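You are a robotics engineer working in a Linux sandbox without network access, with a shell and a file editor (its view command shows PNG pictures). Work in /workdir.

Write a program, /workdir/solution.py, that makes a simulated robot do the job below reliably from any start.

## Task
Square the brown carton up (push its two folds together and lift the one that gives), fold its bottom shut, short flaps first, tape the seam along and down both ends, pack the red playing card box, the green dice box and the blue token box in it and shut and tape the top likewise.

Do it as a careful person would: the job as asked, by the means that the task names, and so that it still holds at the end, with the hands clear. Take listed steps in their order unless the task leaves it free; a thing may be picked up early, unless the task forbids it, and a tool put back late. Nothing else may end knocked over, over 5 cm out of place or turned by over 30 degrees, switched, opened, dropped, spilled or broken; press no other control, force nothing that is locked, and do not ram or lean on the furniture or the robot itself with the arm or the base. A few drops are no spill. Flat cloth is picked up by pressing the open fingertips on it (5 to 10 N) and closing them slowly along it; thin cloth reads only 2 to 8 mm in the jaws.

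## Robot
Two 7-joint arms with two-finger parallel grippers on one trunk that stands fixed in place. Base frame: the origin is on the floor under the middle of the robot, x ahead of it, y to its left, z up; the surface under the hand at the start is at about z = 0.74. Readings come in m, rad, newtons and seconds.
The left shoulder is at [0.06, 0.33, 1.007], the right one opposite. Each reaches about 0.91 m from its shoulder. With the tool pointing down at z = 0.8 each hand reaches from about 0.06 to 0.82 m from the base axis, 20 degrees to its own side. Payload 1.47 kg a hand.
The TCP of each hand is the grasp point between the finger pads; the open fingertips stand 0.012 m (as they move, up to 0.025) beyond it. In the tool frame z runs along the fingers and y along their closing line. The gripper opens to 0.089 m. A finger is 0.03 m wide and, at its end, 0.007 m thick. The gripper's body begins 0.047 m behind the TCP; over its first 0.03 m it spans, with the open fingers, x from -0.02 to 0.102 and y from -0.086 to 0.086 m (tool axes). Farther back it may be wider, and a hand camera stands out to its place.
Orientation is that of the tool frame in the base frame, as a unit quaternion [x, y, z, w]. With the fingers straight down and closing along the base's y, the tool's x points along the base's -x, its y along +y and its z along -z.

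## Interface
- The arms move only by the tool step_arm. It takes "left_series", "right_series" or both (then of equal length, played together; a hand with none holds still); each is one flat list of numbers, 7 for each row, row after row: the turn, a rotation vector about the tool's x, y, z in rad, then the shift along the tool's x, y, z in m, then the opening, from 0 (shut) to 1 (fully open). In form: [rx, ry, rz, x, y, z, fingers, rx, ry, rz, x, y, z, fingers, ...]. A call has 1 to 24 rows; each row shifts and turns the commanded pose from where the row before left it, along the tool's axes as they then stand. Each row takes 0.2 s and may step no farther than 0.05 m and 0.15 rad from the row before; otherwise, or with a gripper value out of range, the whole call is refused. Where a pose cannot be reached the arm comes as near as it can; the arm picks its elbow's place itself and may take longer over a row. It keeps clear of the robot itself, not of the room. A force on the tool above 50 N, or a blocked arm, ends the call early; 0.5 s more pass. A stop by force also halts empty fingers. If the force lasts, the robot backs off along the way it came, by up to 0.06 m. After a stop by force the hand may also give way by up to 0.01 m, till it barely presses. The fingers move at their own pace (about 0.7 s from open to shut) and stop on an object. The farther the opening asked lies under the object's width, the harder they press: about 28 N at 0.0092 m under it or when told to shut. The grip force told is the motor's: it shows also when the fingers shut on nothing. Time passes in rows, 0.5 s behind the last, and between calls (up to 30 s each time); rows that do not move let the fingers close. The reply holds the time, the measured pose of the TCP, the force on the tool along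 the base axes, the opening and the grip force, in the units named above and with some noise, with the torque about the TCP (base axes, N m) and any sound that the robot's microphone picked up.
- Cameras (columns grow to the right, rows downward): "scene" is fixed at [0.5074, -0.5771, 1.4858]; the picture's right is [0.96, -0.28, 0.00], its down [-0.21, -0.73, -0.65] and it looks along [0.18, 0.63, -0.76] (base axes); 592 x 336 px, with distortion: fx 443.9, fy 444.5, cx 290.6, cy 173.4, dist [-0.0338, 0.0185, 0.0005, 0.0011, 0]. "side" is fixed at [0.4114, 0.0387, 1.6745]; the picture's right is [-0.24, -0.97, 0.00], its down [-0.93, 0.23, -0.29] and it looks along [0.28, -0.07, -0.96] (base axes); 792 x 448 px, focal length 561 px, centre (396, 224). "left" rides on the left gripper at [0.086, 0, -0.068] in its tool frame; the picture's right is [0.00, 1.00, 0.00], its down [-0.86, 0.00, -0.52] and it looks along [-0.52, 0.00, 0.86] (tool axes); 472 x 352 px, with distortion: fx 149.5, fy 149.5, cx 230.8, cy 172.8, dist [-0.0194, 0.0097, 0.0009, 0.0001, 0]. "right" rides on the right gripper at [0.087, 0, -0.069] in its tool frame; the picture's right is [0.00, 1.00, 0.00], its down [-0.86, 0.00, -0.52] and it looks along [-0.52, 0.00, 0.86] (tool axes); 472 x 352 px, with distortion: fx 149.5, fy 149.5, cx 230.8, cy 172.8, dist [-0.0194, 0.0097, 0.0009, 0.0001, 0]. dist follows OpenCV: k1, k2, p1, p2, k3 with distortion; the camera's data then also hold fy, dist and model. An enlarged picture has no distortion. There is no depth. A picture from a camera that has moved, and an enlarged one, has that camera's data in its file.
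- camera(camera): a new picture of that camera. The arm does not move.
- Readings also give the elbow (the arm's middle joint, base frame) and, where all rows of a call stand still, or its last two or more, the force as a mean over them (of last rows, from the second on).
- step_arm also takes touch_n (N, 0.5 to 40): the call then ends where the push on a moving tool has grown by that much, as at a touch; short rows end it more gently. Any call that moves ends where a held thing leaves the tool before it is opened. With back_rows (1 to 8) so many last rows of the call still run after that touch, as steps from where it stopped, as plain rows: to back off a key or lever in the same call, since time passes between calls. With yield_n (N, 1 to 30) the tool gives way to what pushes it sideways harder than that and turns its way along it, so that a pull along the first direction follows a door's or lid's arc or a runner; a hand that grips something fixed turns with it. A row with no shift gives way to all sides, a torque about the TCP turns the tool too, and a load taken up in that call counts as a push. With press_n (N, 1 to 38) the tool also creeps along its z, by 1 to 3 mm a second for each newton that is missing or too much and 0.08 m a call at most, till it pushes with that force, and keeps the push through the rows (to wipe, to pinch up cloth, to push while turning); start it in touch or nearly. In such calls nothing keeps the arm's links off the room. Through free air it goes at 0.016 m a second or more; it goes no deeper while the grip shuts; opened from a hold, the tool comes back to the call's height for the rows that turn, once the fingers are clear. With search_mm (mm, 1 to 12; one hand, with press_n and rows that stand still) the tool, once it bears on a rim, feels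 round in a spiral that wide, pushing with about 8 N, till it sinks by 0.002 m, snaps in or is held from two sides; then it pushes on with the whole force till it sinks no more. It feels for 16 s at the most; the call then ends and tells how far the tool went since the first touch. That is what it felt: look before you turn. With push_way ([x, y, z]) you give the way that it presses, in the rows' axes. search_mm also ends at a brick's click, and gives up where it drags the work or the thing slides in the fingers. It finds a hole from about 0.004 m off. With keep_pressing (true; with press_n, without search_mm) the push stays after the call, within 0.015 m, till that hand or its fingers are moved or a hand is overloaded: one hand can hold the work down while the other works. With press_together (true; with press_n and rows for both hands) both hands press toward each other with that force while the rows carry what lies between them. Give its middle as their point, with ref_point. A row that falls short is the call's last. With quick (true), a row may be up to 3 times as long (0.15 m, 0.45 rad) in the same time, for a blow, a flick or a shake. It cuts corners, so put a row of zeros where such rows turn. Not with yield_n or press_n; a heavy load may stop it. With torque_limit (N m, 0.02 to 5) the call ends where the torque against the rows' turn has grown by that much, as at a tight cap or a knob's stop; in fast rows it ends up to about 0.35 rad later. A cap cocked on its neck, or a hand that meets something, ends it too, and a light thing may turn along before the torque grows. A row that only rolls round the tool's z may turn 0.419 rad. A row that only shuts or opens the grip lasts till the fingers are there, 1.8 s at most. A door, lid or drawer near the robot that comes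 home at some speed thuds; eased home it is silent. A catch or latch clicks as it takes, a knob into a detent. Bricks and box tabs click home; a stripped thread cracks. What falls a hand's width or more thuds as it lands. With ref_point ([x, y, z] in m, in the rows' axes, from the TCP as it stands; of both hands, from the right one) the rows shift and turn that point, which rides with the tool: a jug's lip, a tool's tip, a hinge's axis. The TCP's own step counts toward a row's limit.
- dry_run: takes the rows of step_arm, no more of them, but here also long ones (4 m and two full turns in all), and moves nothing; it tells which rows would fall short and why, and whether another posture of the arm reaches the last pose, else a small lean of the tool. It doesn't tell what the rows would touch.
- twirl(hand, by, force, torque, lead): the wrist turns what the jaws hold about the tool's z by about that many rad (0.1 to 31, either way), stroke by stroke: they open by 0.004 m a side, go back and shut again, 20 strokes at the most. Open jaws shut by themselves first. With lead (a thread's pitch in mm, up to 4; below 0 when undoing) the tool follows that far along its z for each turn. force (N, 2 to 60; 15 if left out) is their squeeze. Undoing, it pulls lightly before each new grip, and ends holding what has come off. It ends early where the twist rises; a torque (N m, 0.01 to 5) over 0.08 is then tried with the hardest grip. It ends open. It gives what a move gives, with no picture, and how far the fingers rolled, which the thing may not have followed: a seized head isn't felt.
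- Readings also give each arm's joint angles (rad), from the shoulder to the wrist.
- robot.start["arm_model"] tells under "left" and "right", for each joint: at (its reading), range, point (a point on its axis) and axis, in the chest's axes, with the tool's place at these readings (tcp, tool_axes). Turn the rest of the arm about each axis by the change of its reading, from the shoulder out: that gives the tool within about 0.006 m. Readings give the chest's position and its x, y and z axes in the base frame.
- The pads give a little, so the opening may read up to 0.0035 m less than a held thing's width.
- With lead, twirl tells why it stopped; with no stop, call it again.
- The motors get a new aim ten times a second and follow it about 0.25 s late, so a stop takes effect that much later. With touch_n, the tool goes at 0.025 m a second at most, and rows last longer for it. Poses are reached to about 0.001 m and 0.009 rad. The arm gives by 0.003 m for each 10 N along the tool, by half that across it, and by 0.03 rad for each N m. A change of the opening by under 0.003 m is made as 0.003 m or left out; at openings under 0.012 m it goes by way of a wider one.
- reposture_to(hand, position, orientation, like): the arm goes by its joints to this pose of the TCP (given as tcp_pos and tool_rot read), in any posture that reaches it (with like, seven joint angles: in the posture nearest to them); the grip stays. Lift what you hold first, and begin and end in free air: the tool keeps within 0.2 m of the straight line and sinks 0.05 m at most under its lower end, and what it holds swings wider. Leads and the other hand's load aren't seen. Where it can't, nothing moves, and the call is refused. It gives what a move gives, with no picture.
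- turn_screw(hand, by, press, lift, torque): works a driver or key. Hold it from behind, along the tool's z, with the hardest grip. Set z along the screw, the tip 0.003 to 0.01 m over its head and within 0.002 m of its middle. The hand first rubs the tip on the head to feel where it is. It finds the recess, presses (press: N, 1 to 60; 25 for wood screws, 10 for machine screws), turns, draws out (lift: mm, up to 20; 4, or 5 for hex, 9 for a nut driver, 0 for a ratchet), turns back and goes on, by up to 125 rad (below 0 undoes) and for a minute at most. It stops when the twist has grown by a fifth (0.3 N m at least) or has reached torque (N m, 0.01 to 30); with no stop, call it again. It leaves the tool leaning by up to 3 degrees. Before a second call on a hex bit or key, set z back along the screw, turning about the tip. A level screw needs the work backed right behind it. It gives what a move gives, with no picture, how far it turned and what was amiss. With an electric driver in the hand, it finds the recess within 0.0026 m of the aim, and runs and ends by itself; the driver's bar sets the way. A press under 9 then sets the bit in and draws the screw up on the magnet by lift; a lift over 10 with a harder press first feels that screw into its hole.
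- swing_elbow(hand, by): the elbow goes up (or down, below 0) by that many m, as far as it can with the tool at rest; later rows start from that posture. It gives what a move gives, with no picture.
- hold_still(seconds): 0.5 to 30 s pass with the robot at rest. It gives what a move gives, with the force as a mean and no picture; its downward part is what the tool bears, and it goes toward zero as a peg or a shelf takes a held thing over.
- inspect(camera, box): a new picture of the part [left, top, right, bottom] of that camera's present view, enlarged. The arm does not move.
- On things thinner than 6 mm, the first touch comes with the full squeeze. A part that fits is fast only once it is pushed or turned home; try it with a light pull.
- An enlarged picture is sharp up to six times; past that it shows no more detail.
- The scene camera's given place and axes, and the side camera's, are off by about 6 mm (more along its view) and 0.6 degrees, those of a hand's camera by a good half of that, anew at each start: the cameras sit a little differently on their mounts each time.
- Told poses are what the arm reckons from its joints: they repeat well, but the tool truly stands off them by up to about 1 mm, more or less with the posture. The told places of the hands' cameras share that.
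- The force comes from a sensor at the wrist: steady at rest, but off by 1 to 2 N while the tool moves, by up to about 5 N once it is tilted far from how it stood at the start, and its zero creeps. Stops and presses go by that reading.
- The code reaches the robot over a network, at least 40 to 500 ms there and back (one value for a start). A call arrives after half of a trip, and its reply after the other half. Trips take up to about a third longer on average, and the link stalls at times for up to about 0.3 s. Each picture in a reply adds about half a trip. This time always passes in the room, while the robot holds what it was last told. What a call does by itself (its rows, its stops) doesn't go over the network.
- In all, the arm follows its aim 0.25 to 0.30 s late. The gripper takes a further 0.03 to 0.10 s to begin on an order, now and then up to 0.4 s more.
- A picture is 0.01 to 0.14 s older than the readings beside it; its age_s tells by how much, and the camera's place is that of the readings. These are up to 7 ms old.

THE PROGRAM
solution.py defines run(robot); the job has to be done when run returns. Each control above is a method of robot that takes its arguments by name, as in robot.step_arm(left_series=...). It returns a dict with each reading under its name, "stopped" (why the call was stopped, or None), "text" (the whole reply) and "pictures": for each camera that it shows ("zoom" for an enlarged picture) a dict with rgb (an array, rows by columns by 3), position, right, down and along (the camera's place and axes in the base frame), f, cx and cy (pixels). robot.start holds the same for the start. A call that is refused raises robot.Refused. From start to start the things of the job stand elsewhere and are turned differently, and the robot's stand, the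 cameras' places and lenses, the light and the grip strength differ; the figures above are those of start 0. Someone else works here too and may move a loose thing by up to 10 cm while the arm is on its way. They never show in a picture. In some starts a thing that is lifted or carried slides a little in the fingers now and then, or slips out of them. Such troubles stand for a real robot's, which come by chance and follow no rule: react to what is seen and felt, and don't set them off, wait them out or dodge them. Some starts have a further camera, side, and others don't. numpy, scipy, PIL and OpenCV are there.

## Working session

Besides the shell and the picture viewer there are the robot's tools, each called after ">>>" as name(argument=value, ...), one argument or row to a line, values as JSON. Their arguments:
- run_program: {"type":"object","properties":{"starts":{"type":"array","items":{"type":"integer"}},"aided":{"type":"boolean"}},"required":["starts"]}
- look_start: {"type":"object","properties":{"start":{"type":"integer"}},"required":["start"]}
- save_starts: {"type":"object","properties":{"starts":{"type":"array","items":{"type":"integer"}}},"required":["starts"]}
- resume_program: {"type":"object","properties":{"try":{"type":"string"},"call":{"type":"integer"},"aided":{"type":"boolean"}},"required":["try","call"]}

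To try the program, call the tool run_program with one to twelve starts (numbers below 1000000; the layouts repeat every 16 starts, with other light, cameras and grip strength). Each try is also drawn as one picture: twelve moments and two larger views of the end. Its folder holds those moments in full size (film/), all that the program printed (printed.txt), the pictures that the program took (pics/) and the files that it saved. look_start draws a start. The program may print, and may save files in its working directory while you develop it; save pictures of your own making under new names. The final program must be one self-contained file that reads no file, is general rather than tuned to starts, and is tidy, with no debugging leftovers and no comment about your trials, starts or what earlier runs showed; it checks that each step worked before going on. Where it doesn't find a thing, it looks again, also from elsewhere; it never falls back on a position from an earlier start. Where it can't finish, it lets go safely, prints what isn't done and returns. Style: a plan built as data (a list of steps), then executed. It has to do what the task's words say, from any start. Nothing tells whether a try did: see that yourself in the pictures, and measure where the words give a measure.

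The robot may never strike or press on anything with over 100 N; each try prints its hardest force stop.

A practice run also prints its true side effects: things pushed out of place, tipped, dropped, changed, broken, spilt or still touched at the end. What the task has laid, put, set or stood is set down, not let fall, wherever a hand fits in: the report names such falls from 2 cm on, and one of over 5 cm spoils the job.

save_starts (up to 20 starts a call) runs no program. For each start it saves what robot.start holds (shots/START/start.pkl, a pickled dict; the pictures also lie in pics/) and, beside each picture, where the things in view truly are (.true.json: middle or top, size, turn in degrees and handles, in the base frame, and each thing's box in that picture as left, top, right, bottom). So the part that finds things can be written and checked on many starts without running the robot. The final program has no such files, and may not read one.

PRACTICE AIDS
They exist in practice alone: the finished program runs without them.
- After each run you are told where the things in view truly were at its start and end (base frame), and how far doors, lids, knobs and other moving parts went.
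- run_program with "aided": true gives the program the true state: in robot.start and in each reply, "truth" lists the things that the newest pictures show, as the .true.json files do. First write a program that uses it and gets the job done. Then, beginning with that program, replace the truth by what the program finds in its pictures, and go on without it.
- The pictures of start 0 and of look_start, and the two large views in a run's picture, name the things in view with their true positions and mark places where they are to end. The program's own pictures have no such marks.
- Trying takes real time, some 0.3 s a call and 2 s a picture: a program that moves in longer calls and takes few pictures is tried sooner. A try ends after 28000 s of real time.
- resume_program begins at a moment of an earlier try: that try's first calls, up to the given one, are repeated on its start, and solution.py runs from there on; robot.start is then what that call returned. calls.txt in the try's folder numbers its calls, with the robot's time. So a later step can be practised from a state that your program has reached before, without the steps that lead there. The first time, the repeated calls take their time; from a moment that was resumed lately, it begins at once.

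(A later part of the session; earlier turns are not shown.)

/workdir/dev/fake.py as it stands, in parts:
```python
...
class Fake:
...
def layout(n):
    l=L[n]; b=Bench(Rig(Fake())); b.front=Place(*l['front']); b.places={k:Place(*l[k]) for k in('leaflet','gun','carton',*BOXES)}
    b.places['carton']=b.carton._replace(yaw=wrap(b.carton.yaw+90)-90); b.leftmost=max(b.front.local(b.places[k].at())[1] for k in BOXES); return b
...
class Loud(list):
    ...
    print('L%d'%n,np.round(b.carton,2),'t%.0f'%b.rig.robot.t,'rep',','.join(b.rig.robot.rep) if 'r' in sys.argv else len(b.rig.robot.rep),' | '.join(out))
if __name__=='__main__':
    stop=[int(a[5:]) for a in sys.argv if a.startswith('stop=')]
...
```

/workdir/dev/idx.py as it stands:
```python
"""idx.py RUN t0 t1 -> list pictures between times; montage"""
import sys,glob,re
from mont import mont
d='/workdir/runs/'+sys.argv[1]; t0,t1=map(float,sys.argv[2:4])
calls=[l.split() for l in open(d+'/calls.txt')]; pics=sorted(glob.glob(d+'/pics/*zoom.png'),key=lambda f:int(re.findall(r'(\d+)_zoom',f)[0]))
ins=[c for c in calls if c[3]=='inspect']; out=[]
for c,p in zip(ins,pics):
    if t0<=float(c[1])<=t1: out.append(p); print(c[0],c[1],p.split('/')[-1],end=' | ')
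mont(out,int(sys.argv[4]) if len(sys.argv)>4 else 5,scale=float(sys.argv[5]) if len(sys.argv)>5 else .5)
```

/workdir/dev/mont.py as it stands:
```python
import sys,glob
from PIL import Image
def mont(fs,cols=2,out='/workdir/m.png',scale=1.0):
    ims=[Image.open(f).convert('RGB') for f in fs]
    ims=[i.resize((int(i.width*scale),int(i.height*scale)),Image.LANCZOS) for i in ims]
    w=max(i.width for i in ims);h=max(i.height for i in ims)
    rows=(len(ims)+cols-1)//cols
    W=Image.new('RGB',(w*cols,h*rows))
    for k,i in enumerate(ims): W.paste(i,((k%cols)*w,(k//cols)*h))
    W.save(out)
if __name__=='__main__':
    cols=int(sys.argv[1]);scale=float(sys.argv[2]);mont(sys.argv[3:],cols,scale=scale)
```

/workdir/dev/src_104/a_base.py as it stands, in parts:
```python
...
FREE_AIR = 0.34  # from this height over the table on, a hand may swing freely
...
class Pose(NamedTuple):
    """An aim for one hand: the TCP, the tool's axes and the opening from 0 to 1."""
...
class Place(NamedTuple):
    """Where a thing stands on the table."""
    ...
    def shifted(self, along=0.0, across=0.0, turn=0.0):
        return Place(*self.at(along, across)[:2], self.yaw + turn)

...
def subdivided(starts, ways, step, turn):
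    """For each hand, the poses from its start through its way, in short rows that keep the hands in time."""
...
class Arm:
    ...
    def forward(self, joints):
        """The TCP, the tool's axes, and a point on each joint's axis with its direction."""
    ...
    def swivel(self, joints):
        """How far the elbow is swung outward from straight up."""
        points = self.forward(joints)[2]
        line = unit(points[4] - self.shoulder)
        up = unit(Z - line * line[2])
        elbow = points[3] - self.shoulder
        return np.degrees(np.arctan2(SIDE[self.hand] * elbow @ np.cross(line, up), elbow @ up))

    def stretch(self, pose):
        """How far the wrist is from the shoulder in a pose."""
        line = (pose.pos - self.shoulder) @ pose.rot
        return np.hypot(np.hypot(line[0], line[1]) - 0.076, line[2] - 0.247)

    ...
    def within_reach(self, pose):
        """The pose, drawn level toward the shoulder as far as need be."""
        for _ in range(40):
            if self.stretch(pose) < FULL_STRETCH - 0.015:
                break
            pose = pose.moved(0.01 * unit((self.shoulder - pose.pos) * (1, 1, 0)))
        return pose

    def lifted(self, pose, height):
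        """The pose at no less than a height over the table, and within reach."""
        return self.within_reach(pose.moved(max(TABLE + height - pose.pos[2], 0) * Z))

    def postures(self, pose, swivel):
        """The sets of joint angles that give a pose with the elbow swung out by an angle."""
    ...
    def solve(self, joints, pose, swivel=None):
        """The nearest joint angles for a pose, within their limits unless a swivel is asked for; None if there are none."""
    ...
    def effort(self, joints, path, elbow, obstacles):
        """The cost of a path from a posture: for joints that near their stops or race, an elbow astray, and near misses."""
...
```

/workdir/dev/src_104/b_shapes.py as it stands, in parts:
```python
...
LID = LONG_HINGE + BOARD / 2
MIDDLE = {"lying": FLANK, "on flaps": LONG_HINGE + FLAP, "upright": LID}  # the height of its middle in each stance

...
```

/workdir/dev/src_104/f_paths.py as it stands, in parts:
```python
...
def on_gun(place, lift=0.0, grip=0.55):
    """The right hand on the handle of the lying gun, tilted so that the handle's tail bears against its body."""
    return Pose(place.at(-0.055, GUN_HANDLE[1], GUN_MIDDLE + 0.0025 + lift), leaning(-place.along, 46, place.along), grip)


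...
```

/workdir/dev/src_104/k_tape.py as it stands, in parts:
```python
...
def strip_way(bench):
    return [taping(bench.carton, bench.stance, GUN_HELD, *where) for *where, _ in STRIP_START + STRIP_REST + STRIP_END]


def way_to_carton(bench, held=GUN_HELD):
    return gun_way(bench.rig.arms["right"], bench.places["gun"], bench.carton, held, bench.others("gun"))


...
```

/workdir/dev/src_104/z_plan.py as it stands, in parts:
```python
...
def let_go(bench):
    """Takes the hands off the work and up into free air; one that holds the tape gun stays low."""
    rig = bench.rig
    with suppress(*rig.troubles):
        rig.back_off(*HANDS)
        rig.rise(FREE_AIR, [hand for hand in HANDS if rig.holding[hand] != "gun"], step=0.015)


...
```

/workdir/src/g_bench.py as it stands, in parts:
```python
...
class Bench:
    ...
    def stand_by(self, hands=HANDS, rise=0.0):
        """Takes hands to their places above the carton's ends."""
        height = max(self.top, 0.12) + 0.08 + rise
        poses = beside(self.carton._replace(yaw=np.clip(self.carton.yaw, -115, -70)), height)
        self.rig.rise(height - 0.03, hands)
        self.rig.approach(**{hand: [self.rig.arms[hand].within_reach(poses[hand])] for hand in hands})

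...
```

View /workdir/runs/104_start126/film.png

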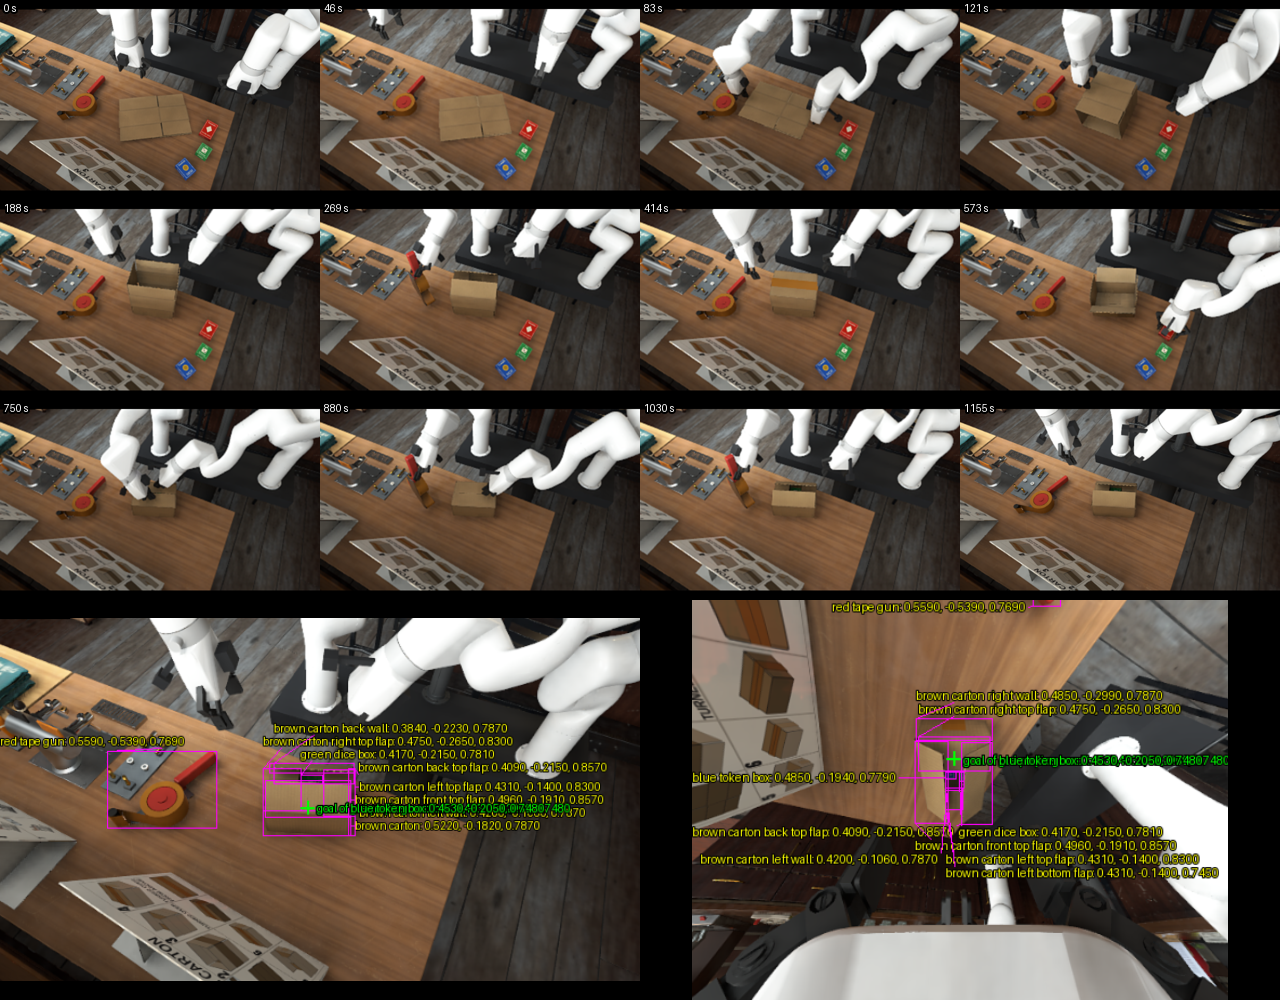

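```bash
cd /workdir/dev; cat > post.py <<'E'
from fake import *
def table(n,gun,carton,stance,strip=True):
    b=layout(n); b.places['gun']=Place(*gun); b.state=(Place(*carton),stance,(90,42,88,42,88),0 if stance=='on flaps' else 90); arm=b.rig.arms['right']; place=b.places['gun']
    way=[arm.within_reach(on_gun(place,.28)),on_gun(place),*way_to_carton(b),*(strip_way(b) if strip else [])]
    print('stretch',np.round([arm.stretch(p) for p in way[:14]],3))
    high=arm.lifted(way[0],FREE_AIR); path=subdivided({'right':high},{'right':way},.08,.25)['right']
    for sw in (-12,6,24,42,60,78):
        for q in arm.postures(high,sw):
            tr=[q]
            for p in path:
                r=arm.solve(tr[-1],p)
                if r is None: break
                tr.append(r)
            tr=np.array(tr); s=[arm.swivel(x) for x in tr]
            print(sw,'%.1f'%arm.effort(q,path,(-12,70),b.rig.obstacles()),len(tr)-1,'/',len(path),'min',np.round(tr.min(0),1),'max',np.round(tr.max(0),1),'sw %d..%d'%(min(s),max(s)))
    return b
if __name__=='__main__':
    print(Fake().arms['right'].limits.T)
    table(15,(.632,-.438,-16),(.509,-.183,-83),'on flaps'); table(14,(.559,-.539,-18),(.453,-.205,-72),'upright');table(14,(.559,-.539,-18),(.453,-.205,-72),'upright',False)
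E
python post.py; python fake.py 15 v stop=10 | tail -42 | head -16;  grep -h "out of reach" ../runs/*/log.txt | cut -c1-330 | tail -5
```

```text
[[-3.0543 -2.0246 -3.0543 -0.0524 -3.0543 -1.6581 -3.0543]
 [ 3.0543  2.0595  3.0543  3.1591  3.0543  3.1067  3.0543]]
stretch [0.337 0.318 0.312 0.34  0.41  0.499 0.591 0.61  0.609 0.6   0.491 0.385 0.3   0.282]
-12 28.3 49 / 49 min [-0.8 -0.8 -0.9  1.1 -1.4 -0.9 -2.5] max [ 1.3  0.8  0.8  2.5  0.9  1.8 -0.1] sw -30..43
-12 inf 6 / 49 min [ 2.3 -0.7 -2.6  2.4  0.3 -0.9 -0.6] max [ 2.4  0.4 -2.3  2.5  0.7  0.3 -0.1] sw -11..26
-12 28.3 49 / 49 min [-0.8 -0.8 -0.9  1.1 -1.4 -0.9 -2.5] max [ 1.3  0.8  0.8  2.5  0.9  1.8 -0.1] sw -30..43
-12 inf 6 / 49 min [ 2.3 -0.7 -2.6  2.4  0.3 -0.9 -0.6] max [ 2.4  0.4 -2.3  2.5  0.7  0.3 -0.1] sw -11..26
6 inf 10 / 49 min [-0.8 -0.3 -1.1  0.6 -2.7 -1.6  0.4] max [ 0.4  1.1  0.5  2.5 -0.4  0.4  2.7] sw -55..12
6 inf 9 / 49 min [-0.5 -0.1 -1.4  1.2  2.7 -1.1 -2.9] max [ 1.4  0.8  0.5  2.2  3.   0.3 -2.6] sw -13..18
6 inf 6 / 49 min [-2.8 -0.5  1.7  1.8  2.7 -0.6 -2.8] max [-1.8  0.1  2.6  2.2  3.   0.3 -2.7] sw -13..5
24 inf 10 / 49 min [-0.3 -0.5 -0.9  0.6 -2.9 -1.5  0.8] max [ 0.7  1.1  0.1  2.4 -1.   0.5  3. ] sw -27..23
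24 inf 3 / 49 min [-3.1 -0.1  2.2  2.2 -2.6 -0.1  0.8] max [-2.4  0.5  2.8  2.4 -1.   0.5  2.6] sw -2..24
24 inf 10 / 49 min [ 1.5 -1.2 -2.3  0.7  0.6 -1.6 -2.9] max [ 2.7 -0.1 -1.3  2.5  2.2 -0.4 -0.9] sw 7..58
24 inf 10 / 49 min [-1.6  0.1  0.8  0.7  0.6 -1.6 -2.9] max [-0.5  1.2  1.8  2.5  2.2 -0.4 -0.9] sw 7..58
42 42.0 49 / 49 min [ 1.  -1.  -2.2  1.  -2.5  0.3 -2.5] max [ 2.8  0.4 -0.5  2.5 -0.7  2.1  1.9] sw -9..55
42 39.3 49 / 49 min [-2.1 -0.4  1.   1.  -2.5  0.3 -2.5] max [-0.4  1.   2.7  2.5 -0.7  2.1  1.9] sw -9..55
42 inf 10 / 49 min [ 1.7 -1.2 -2.1  0.7  0.6 -1.6 -2.9] max [ 2.7 -0.5 -1.3  2.5  2.1 -0.6 -1. ] sw 26..61
42 inf 10 / 49 min [-1.5  0.5  1.   0.7  0.6 -1.6 -2.9] max [-0.5  1.2  1.9  2.5  2.1 -0.6 -1. ] sw 26..61
60 35.9 49 / 49 min [ 1.2 -1.1 -2.1  1.  -2.5  0.7 -2.4] max [ 2.7  0.4 -0.7  2.5 -0.9  2.2  1.7] sw -15..63
60 32.2 49 / 49 min [-1.9 -0.4  1.1  1.  -2.5  0.7 -2.4] max [-0.4  1.1  2.5  2.5 -0.9  2.2  1.7] sw -15..63
60 inf 10 / 49 min [ 1.8 -1.2 -2.   0.7  0.7 -1.6 -2.9] max [ 2.6 -0.9 -1.2  2.4  2.  -0.9 -1.2] sw 48..69
60 inf 10 / 49 min [-1.4  0.9  1.2  0.7  0.7 -1.6 -2.9] max [-0.5  1.2  1.9  2.4  2.  -0.9 -1.2] sw 48..70
78 38.3 49 / 49 min [ 1.3 -1.4 -1.9  1.  -2.5  1.  -2.4] max [ 2.7  0.5 -0.8  2.5 -0.7  2.2  1.4] sw -25..77
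78 35.8 49 / 49 min [-1.8 -0.5  1.2  1.  -2.5  1.  -2.4] max [-0.5  1.4  2.3  2.5 -0.7  2.2  1.4] sw -25..78
78 inf 9 / 49 min [ 1.9 -1.5 -1.8  1.3  0.7 -1.5 -2.5] max [ 2.3 -1.1 -1.1  2.4  1.8 -1.2 -1.5] sw 73..79
78 inf 9 / 49 min [-1.3  1.1  1.3  1.3  0.7 -1.5 -2.5] max [-0.8  1.5  2.   2.4  1.8 -1.2 -1.5] sw 73..79
stretch [0.305 0.284 0.277 0.303 0.374 0.463 0.553 0.615 0.61  0.562 0.45  0.348 0.281 0.227]
-12 inf 10 / 52 min [-1.1 -0.5 -0.   1.1  0.7 -1.4 -3. ] max [-0.4  0.9  1.   2.6  2.9  0.4 -0.7] sw -11..42
-12 inf 10 / 52 min [ 2.1 -0.9 -3.1  1.1  0.7 -1.3 -3. ] max [ 2.7  0.5 -2.3  2.6  2.9  0.4 -0.7] sw -12..37
-12 inf 10 / 52 min [-1.1 -0.5 -0.   1.1  0.7 -1.4 -3. ] max [-0.4  0.9  1.   2.6  2.9  0.4 -0.7] sw -11..42
-12 inf 10 / 52 min [ 2.1 -0.9 -3.1  1.1  0.7 -1.3 -3. ] max [ 2.7  0.5 -2.3  2.6  2.9  0.4 -0.7] sw -12..37
6 inf 28 / 52 min [-0.3 -0.7 -3.   1.  -1.1 -0.8 -2.1] max [ 2.9  0.2 -0.2  2.7  0.5  1.9 -0.2] sw -3..28
6 inf 1 / 52 min [ 2.9  0.4  2.9  2.5  0.1  0.2 -0.2] max [ 2.9  0.5  3.   2.6  0.1  0.3 -0.2] sw 5..5
6 inf 28 / 52 min [-0.3 -0.7 -3.   1.  -1.1 -0.8 -2.1] max [ 2.9  0.2 -0.2  2.7  0.5  1.9 -0.2] sw -3..28
6 inf 1 / 52 min [ 2.9  0.4  2.9  2.5  0.1  0.2 -0.2] max [ 2.9  0.5  3.   2.6  0.1  0.3 -0.2] sw 5..5
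24 inf 10 / 52 min [-0.3 -0.6 -0.9  1.1 -2.5 -1.3  0.3] max [ 0.2  0.9 -0.4  2.7 -0.5  0.3  2.5] sw -37..23
24 inf 9 / 52 min [-3.1 -0.8  2.1  1.5 -2.3 -1.2  0.3] max [-2.9  0.6  2.5  2.7 -0.5  0.3  2.3] sw -41..23
24 51.2 52 / 52 min [ 0.2 -1.  -1.2  1.  -1.6 -0.6 -2.7] max [ 1.2  0.9  0.1  2.7  2.6  1.8 -0.6] sw -39..56
24 88.6 52 / 52 min [-3.  -0.9  1.9  1.  -1.6 -0.6 -2.7] max [-1.8  1.   3.1  2.7  2.6  1.8 -0.6] sw -39..56
42 inf 10 / 52 min [-0.2 -0.8 -1.1  1.1 -2.4 -1.4  0.4] max [ 0.6  0.9 -0.5  2.7 -0.5  0.5  2.5] sw -40..41
42 inf 9 / 52 min [-3.1 -0.8  2.   1.5 -2.3 -1.2  0.4] max [-2.6  0.8  2.4  2.7 -0.5  0.5  2.3] sw -41..42
42 68.8 52 / 52 min [ 0.  -0.9 -1.1  1.  -1.4 -0.8 -2.9] max [ 1.1  0.8  0.4  2.7  2.7  1.8 -0.4] sw -25..45
42 112.0 52 / 52 min [-3.1 -0.8  2.   1.  -1.5 -0.8 -2.8] max [-1.8  0.9  3.1  2.7  2.7  1.8 -0.4] sw -30..48
60 40.4 52 / 52 min [ 0.8 -1.2 -2.1  1.  -2.5  0.5 -2.7] max [ 2.5  0.2 -0.2  2.7 -0.8  2.1  1.5] sw -1..65
60 56.0 52 / 52 min [-2.4 -0.2  1.   1.  -2.5  0.5 -2.7] max [-0.6  1.2  3.   2.7 -0.8  2.1  1.5] sw -1..65
60 inf 10 / 52 min [ 1.3 -1.1 -1.9  1.2  0.6 -1.5 -2.8] max [ 2.2 -0.6 -1.   2.6  2.1 -0.6 -1.3] sw 34..61
60 inf 10 / 52 min [-1.9  0.6  1.2  1.2  0.6 -1.5 -2.8] max [-1.   1.1  2.1  2.6  2.1 -0.6 -1.3] sw 34..61
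78 34.4 52 / 52 min [ 0.9 -1.4 -1.9  1.  -2.5  0.8 -2.6] max [ 2.5  0.2 -0.4  2.7 -1.   2.2  1.2] sw -4..78
78 37.2 52 / 52 min [-2.2 -0.2  1.2  1.  -2.5  0.8 -2.6] max [-0.7  1.4  2.7  2.7 -1.   2.2  1.2] sw -4..78
78 inf 10 / 52 min [ 1.4 -1.4 -1.8  1.2  0.6 -1.6 -2.7] max [ 2.1 -1.1 -1.   2.5  1.9 -1.1 -1.6] sw 68..79
78 inf 10 / 52 min [-1.7  1.1  1.3  1.2  0.6 -1.6 -2.7] max [-1.   1.4  2.2  2.5  1.9 -1.1 -1.6] sw 68..79
stretch [0.305 0.284 0.277 0.303 0.374 0.463 0.553 0.615 0.61  0.562 0.45  0.348 0.281]
-12 inf 10 / 28 min [-1.1 -0.5 -0.   1.1  0.7 -1.4 -3. ] max [-0.4  0.9  1.   2.6  2.9  0.4 -0.7] sw -11..42
-12 inf 10 / 28 min [ 2.1 -0.9 -3.1  1.1  0.7 -1.3 -3. ] max [ 2.7  0.5 -2.3  2.6  2.9  0.4 -0.7] sw -12..37
-12 inf 10 / 28 min [-1.1 -0.5 -0.   1.1  0.7 -1.4 -3. ] max [-0.4  0.9  1.   2.6  2.9  0.4 -0.7] sw -11..42
-12 inf 10 / 28 min [ 2.1 -0.9 -3.1  1.1  0.7 -1.3 -3. ] max [ 2.7  0.5 -2.3  2.6  2.9  0.4 -0.7] sw -12..37
6 34.8 28 / 28 min [-0.3 -0.7 -3.   1.  -1.1 -0.8 -2.1] max [ 2.9  0.2 -0.2  2.7  0.5  1.9 -0.2] sw -3..28
6 inf 1 / 28 min [ 2.9  0.4  2.9  2.5  0.1  0.2 -0.2] max [ 2.9  0.5  3.   2.6  0.1  0.3 -0.2] sw 5..5
6 34.8 28 / 28 min [-0.3 -0.7 -3.   1.  -1.1 -0.8 -2.1] max [ 2.9  0.2 -0.2  2.7  0.5  1.9 -0.2] sw -3..28
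6 inf 1 / 28 min [ 2.9  0.4  2.9  2.5  0.1  0.2 -0.2] max [ 2.9  0.5  3.   2.6  0.1  0.3 -0.2] sw 5..5
24 inf 10 / 28 min [-0.3 -0.6 -0.9  1.1 -2.5 -1.3  0.3] max [ 0.2  0.9 -0.4  2.7 -0.5  0.3  2.5] sw -37..23
24 inf 9 / 28 min [-3.1 -0.8  2.1  1.5 -2.3 -1.2  0.3] max [-2.9  0.6  2.5  2.7 -0.5  0.3  2.3] sw -41..23
24 51.2 28 / 28 min [ 0.2 -0.6 -1.2  1.  -1.6 -0.6 -2.7] max [ 1.2  0.9 -0.8  2.5  2.6  1.8 -0.6] sw -39..35
24 67.2 28 / 28 min [-3.  -0.9  1.9  1.  -1.6 -0.6 -2.7] max [-2.   0.6  2.3  2.5  2.6  1.8 -0.6] sw -39..35
42 inf 10 / 28 min [-0.2 -0.8 -1.1  1.1 -2.4 -1.4  0.4] max [ 0.6  0.9 -0.5  2.7 -0.5  0.5  2.5] sw -40..41
42 inf 9 / 28 min [-3.1 -0.8  2.   1.5 -2.3 -1.2  0.4] max [-2.6  0.8  2.4  2.7 -0.5  0.5  2.3] sw -41..42
42 68.6 28 / 28 min [ 0.  -0.6 -1.1  1.  -1.4 -0.8 -2.5] max [ 1.1  0.8 -0.3  2.5  2.7  1.8 -0.4] sw -25..41
42 95.5 28 / 28 min [-3.1 -0.8  2.   1.  -1.4 -0.8 -2.5] max [-2.   0.6  2.8  2.5  2.7  1.8 -0.4] sw -30..42
60 40.4 28 / 28 min [ 0.8 -1.1 -2.1  1.  -2.5  0.5 -1.8] max [ 2.5 -0.5 -1.   2.5 -0.8  2.1  1.5] sw 33..60
60 40.3 28 / 28 min [-2.4  0.5  1.   1.  -2.5  0.5 -1.8] max [-0.6  1.1  2.1  2.5 -0.8  2.1  1.5] sw 33..60
60 inf 10 / 28 min [ 1.3 -1.1 -1.9  1.2  0.6 -1.5 -2.8] max [ 2.2 -0.6 -1.   2.6  2.1 -0.6 -1.3] sw 34..61
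60 inf 10 / 28 min [-1.9  0.6  1.2  1.2  0.6 -1.5 -2.8] max [-1.   1.1  2.1  2.6  2.1 -0.6 -1.3] sw 34..61
78 34.4 28 / 28 min [ 0.9 -1.4 -1.9  1.  -2.5  0.8 -1.8] max [ 2.5 -0.8 -1.   2.6 -1.   2.2  1.2] sw 49..78
78 34.4 28 / 28 min [-2.2  0.8  1.2  1.  -2.5  0.8 -1.8] max [-0.7  1.4  2.1  2.6 -1.   2.2  1.2] sw 49..78
78 inf 10 / 28 min [ 1.4 -1.4 -1.8  1.2  0.6 -1.6 -2.7] max [ 2.1 -1.1 -1.   2.5  1.9 -1.1 -1.6] sw 68..79
78 inf 10 / 28 min [-1.7  1.1  1.3  1.2  0.6 -1.6 -2.7] max [-1.   1.4  2.2  2.5  1.9 -1.1 -1.6] sw 68..79
tape>lay_strip>view_carton>stand_by>approach l sw-0 [ 0.8  0.  -0.2  1.9  0.2  1.1  1.1]
tape>lay_strip>approach>rise l sw0 [ 0.8 -0.  -0.2  1.8  0.2  1.2  1.2]
tape>lay_strip>approach>reposture l sw25 [-0.3  0.4  1.2  1.7  0.   0.8 -0.8]
tape>lay_strip>approach l sw25 [-0.3  0.4  1.2  1.8  0.   0.7 -0.8]
tape>lay_strip l sw27 [-0.3  0.5  1.1  1.9 -0.   0.5 -0.8]
tape>lay_strip l sw29 [-0.2  0.6  1.   2.  -0.1  0.4 -0.8]
tape>lay_strip l sw29 [-0.2  0.6  1.   2.  -0.1  0.4 -0.8]
tape>lay_strip>roll_strip r sw24 [ 0.7 -0.6 -0.7  2.6 -0.9  0.4 -2.6]
tape>lay_strip>roll_strip>roll_along r sw21 [ 0.6 -0.6 -0.6  2.6 -0.9  0.4 -2.5]
tape>lay_strip>roll_strip>roll_along r sw24 [ 0.7 -0.6 -0.6  2.5 -0.9  0.5 -2.6]
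tape>lay_strip>roll_strip>roll_along r sw26 [ 0.7 -0.6 -0.6  2.5 -0.8  0.6 -2.6]
tape>lay_strip>roll_strip>roll_along r sw28 [ 0.7 -0.7 -0.6  2.5 -0.8  0.6 -2.7]
tape>lay_strip>roll_strip>roll_along r sw27 [ 0.7 -0.7 -0.6  2.4 -0.8  0.6 -2.7]
tape>lay_strip>roll_strip>roll_along r sw26 [ 0.7 -0.7 -0.5  2.4 -0.8  0.6 -2.6]
tape>lay_strip>roll_strip>roll_along r sw25 [ 0.7 -0.6 -0.5  2.4 -0.8  0.6 -2.6]
tape>lay_strip>roll_strip>roll_along r sw22 [ 0.7 -0.6 -0.5  2.4 -0.8  0.6 -2.6]
74 t124 roll L F[-0.4  8.6 -0.6] w30.8 e37.8 sw110 q[ 1.  -1.1  3.1] R F[ 0.6 -8.6 -0.5] w32.0 e63.2 sw5 q[1.2 1.1 3.1] TEXT right hand out of reach, approached as far as the arm can: row 7 (row 7: joint 7 at its end (1 is at the shoulder); short by 0.007 m and 0.07 rad)
75 t124 let_go>rise L F[-0.1  6.5 -0.1] w30.8 e96.7 sw109 q[ 1.  -1.1  3.1] R F[ 0.5 -6.2 -1.2] w31.5 e132.9 sw3 q[1.2 1.1 3.1] TEXT right hand out of reach, approached as far as the arm can: row 1 (row 1: joint 7 at its end (1 is at the shoulder); short by 0.03 m and 0.0 rad)
```

```bash
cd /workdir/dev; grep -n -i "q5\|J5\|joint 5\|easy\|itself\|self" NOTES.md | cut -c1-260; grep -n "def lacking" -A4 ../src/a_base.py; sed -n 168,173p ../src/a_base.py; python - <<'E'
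import glob,re,collections
c=collections.Counter(); mx={}
for f in glob.glob('/workdir/runs/*/log.txt'):
    if int(f.split('/')[-2][:3])<59: continue
    for l in open(f):
        for h,sw,q in re.findall(r'([LR]) F\[[^\]]*\] w\S+ e\S+ sw(-?\d+) q\[([^\]]*)\]',l):
            q=list(map(float,q.split()))
            if abs(q[0])>2.1: c[(f.split('/')[-2],l.split()[2][:28],h)]+=1; mx[(f.split('/')[-2],l.split()[2][:28],h)]=(sw,q)
for k in sorted(c)[-25:]: print(k,c[k],mx[k])
E
for s in 104 107 108 110; do grep "take_gun" ../runs/099_start$s/log.txt | grep -o "sw.*q\[[^]]*\]" | tr '\n' ' '; echo; done
```

```text
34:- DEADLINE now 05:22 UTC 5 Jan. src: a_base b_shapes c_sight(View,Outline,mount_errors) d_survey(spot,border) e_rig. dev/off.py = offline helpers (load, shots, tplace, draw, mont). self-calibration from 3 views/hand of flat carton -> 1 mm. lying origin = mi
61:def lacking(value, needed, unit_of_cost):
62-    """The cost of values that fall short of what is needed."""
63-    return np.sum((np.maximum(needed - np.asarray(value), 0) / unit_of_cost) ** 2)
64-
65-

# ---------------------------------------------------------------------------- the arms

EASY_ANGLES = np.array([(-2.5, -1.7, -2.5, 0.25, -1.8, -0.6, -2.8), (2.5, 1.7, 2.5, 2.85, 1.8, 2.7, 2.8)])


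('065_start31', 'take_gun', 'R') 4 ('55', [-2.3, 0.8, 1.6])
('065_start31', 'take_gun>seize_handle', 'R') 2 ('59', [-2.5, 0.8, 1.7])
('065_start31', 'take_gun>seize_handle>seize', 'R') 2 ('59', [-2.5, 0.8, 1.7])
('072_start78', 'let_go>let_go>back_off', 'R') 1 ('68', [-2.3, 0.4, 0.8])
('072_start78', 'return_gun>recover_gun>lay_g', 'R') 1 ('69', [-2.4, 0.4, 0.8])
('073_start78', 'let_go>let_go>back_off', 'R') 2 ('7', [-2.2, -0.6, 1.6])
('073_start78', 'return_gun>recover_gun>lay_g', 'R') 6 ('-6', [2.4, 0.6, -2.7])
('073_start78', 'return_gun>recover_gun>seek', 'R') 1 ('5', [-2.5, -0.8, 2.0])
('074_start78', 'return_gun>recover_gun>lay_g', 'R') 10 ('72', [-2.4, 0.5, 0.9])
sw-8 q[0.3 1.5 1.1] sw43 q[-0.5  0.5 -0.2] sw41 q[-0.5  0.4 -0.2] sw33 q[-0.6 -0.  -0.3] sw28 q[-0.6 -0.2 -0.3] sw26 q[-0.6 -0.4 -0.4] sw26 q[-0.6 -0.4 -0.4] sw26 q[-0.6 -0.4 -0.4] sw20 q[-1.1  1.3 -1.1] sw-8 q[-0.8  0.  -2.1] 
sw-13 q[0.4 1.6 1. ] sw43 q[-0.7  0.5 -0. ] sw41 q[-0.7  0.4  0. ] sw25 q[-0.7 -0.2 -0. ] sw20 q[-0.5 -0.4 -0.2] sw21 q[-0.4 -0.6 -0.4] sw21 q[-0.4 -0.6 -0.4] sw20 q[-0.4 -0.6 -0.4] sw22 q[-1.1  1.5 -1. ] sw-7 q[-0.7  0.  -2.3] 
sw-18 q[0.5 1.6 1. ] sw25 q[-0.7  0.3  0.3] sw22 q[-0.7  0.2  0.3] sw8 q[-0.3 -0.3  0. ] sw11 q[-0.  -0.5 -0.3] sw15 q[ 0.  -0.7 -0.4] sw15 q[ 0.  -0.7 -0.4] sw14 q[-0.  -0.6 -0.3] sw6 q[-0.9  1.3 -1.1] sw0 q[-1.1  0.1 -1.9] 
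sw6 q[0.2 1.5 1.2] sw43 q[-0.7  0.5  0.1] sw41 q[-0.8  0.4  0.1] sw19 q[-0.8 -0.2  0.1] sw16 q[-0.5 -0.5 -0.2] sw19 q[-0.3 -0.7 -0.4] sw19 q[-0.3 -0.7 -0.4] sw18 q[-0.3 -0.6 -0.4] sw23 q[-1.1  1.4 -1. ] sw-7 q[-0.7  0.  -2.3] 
```

```bash
cd /workdir/dev; cat > mc.py <<'E'
"""monte carlo of the gun's postures with a drifting elbow: mc.py seed0 n"""
from fake import *
import fake,io,contextlib
R=[None]
def nudge(s,h,deg):
    a=s.arms[h]; q=s.q[h]; pos,rot,P,A=a.forward(q); n=np.linalg.svd(np.vstack([np.cross(A,pos-P).T,A.T]))[2][-1]
    r=a.solve(np.clip(q+n*np.radians(deg),*a.limits.T),Pose(pos,rot,0))
    if r is not None: s.q[h]=r
_sa=Fake.step_arm
def sa(s,**a):
    if 'right_series' in a and len(a['right_series'])>30: nudge(s,'right',R[0].normal()*2.5)
    return _sa(s,**a)
Fake.step_arm=sa
WP={0:(.518,-.181,-76),1:(.459,-.21,-68),2:(.49,-.13,-70),3:(.465,-.281,-77),4:(.471,-.163,-67),5:(.462,-.316,-82),6:(.463,-.274,-78),7:(.453,-.286,-79),8:(.494,-.276,-82),9:(.495,-.234,-76),10:(.474,-.262,-78),11:(.464,-.258,-74),12:(.469,-.204,-71),13:(.459,-.239,-71),14:(.453,-.205,-72),15:(.509,-.183,-83)}
def one(seed):
    n=seed%16; R[0]=r=np.random.default_rng(seed); b=layout(n); b.rig.sounds=Loud(); st=('on flaps','upright')[seed//16%2]
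    b.state=(Place(*WP[n]).shifted(*r.normal(size=2)*.008,r.normal()*3),st,(90,42,88,42,88),90*(st=='upright')); big=seed//32%2
    b.home=b.places['gun']; b.places['gun']=b.home.shifted(*r.uniform(-1,1,2)*(.003,.025)[big],r.uniform(-1,1)*(1,18)[big]); b.stand_by(); out=[]
    for act in (take_gun,tape,return_gun):
        for b.attempt in range(6):
            try:
                with contextlib.redirect_stdout(io.StringIO()) as o: act(b)
                break
            except Failure as e:
                out.append('%s%d:%s'%(act.__name__[:4],b.attempt,o.getvalue().split('>')[-1].strip()[:70] if b.attempt==0 else ''))
                with contextlib.redirect_stdout(io.StringIO()): let_go(b)
        else: out.append('GAVE UP'); break
    if out: print(seed,'L%d'%n,st,np.round(b.home,2),' '.join(out),flush=True)
if __name__=='__main__':
    t=time.time()
    for seed in eval(sys.argv[1]): one(seed)
    print('done %.0fs'%(time.time()-t))
E
export OMP_NUM_THREADS=1; (timeout 500 python mc.py 'range(0,64)' > /tmp/a.txt 2>&1 & timeout 500 python mc.py 'range(64,128)' > /tmp/b.txt 2>&1; wait); cat /tmp/a.txt /tmp/b.txt | cut -c1-260; python idx.py 104_start130 690 860 8 .33
```

```text
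3 L3 on flaps [ 0.51 -0.68 -8.13] retu0:SHORT return_gun right [ 2.4 -0.8 -3.1  0.6 -3.1 -1.5  2.6] retu1: retu2: retu3: retu4: retu5: GAVE UP
11 L11 on flaps [  0.56  -0.55 350.86] retu0:SHORT return_gun right [ 2.6 -0.4 -3.1  1.3 -3.1 -1.1  2.8] retu1: retu2: retu3: retu4: retu5: GAVE UP
14 L14 on flaps [  0.57  -0.52 350.1 ] retu0:SHORT return_gun right [-0.3  0.9 -0.2  0.4 -2.9 -1.7  2.9] retu1: retu2: retu3: retu4: retu5: GAVE UP
17 L1 upright [ 0.6  -0.49  9.77] tape0:withdraw_gun right [ 3.1  0.3 -3.1  2.7 -0.1  0.  -3.1] tape1: tape2: tape3: tape4: tape5: GAVE UP
27 L11 upright [  0.56  -0.54 350.58] retu0:SHORT return_gun right [ 2.6 -0.4 -3.1  1.3 -3.1 -1.1  2.8] retu1: retu2: retu3: retu4: retu5: GAVE UP
30 L14 upright [  0.57  -0.52 350.74] retu0:SHORT return_gun right [-0.3  0.9 -0.3  0.4 -2.9 -1.6  2.9] retu1: retu2: retu3: retu4: retu5: GAVE UP
37 L5 on flaps [ 0.5  -0.66 -0.8 ] tape0:roll_strip right [ 2.5  0.3 -3.1  2.7 -0.3 -0.  -2.8] tape1: tape2: tape3: tape4: tape5: GAVE UP
40 L8 on flaps [  0.57  -0.61 365.21] tape0:roll_strip right [ 2.8  0.4 -3.1  2.7 -0.1  0.1 -3.1] tape1: tape2: tape3: tape4: tape5: GAVE UP
46 L14 on flaps [  0.58  -0.5  335.06] retu0:SHORT return_gun right [-0.2  0.2 -0.1  1.7  3.1 -0.7 -3. ] retu1: retu2: retu3: retu4: retu5: GAVE UP
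49 L1 upright [ 0.61 -0.48 -7.51] retu0:carry_gun right [ 2.6 -0.3 -3.1  2.5 -0.5 -0.4  0.2] retu1: retu2: retu3: retu4: retu5: GAVE UP
57 L9 upright [  0.71  -0.46 -22.37] retu0:SHORT return_gun right [-0.4  1.1  1.5  0.5  1.8 -1.7 -2.6] retu1: retu2: retu3: retu4: retu5: GAVE UP
59 L11 upright [  0.56  -0.56 337.77] take0:carry_gun right [-0.7  1.3  1.6  0.5  1.7 -1.7 -3. ] tape0:carry_gun right [-0.8  1.2  1.3  0.8  2.  -1.7 -3. ] tape1: tape2: tape3: tape4: tape5: GAVE UP
done 113s
69 L5 on flaps [ 0.49 -0.65  1.63] tape0:roll_strip right [ 0.9 -1.2 -1.1  2.5 -1.1  0.8 -3.1] tape1: tape2:
78 L14 on flaps [  0.57  -0.52 350.14] retu0:SHORT return_gun right [-0.3  0.9 -0.2  0.4 -2.9 -1.7  2.9] retu1: retu2: retu3: retu4: retu5: GAVE UP
91 L11 upright [  0.56  -0.54 350.81] retu0:SHORT return_gun right [-0.4  1.  -0.3  0.3 -2.9 -1.7  2.8] retu1: retu2: retu3: retu4: retu5: GAVE UP
94 L14 upright [  0.57  -0.52 349.52] retu0:SHORT return_gun right [-0.5  0.3  0.1  1.5 -3.1 -0.9  2.9] retu1: retu2: retu3: retu4: retu5: GAVE UP
118 L6 upright [ 0.52 -0.64 -3.68] retu0:SHORT return_gun right [ 2.4 -0.7 -3.1  0.9 -3.1 -1.4  2.5] retu1: retu2: retu3: retu4: retu5: GAVE UP
126 L14 upright [  0.55  -0.54 361.41] retu0:SHORT return_gun right [ 2.6 -0.5 -3.1  1.1 -3.1 -1.3  2.6] retu1: retu2: retu3: retu4: retu5: GAVE UP
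done 112s
328 702.2 375_zoom.png | 329 702.6 376_zoom.png | 333 712.9 380_zoom.png | 335 715.2 382_zoom.png | 341 731.4 389_zoom.png | 344 737.7 392_zoom.png | 348 749.4 396_zoom.png | 353 758.6 401_zoom.png | 357 765.6 405_zoom.png | 359 767.8 408_zoom.png | 367 788.5 416_zoom.png | 368 789.9 417_zoom.png | 372 802.5 421_zoom.png | 373 802.9 422_zoom.png | 374 808.7 423_zoom.png | 375 815.7 425_zoom.png | 377 819.0 427_zoom.png | 378 819.5 428_zoom.png | 379 830.4 429_zoom.png | 380 842.8 430_zoom.png | 
```

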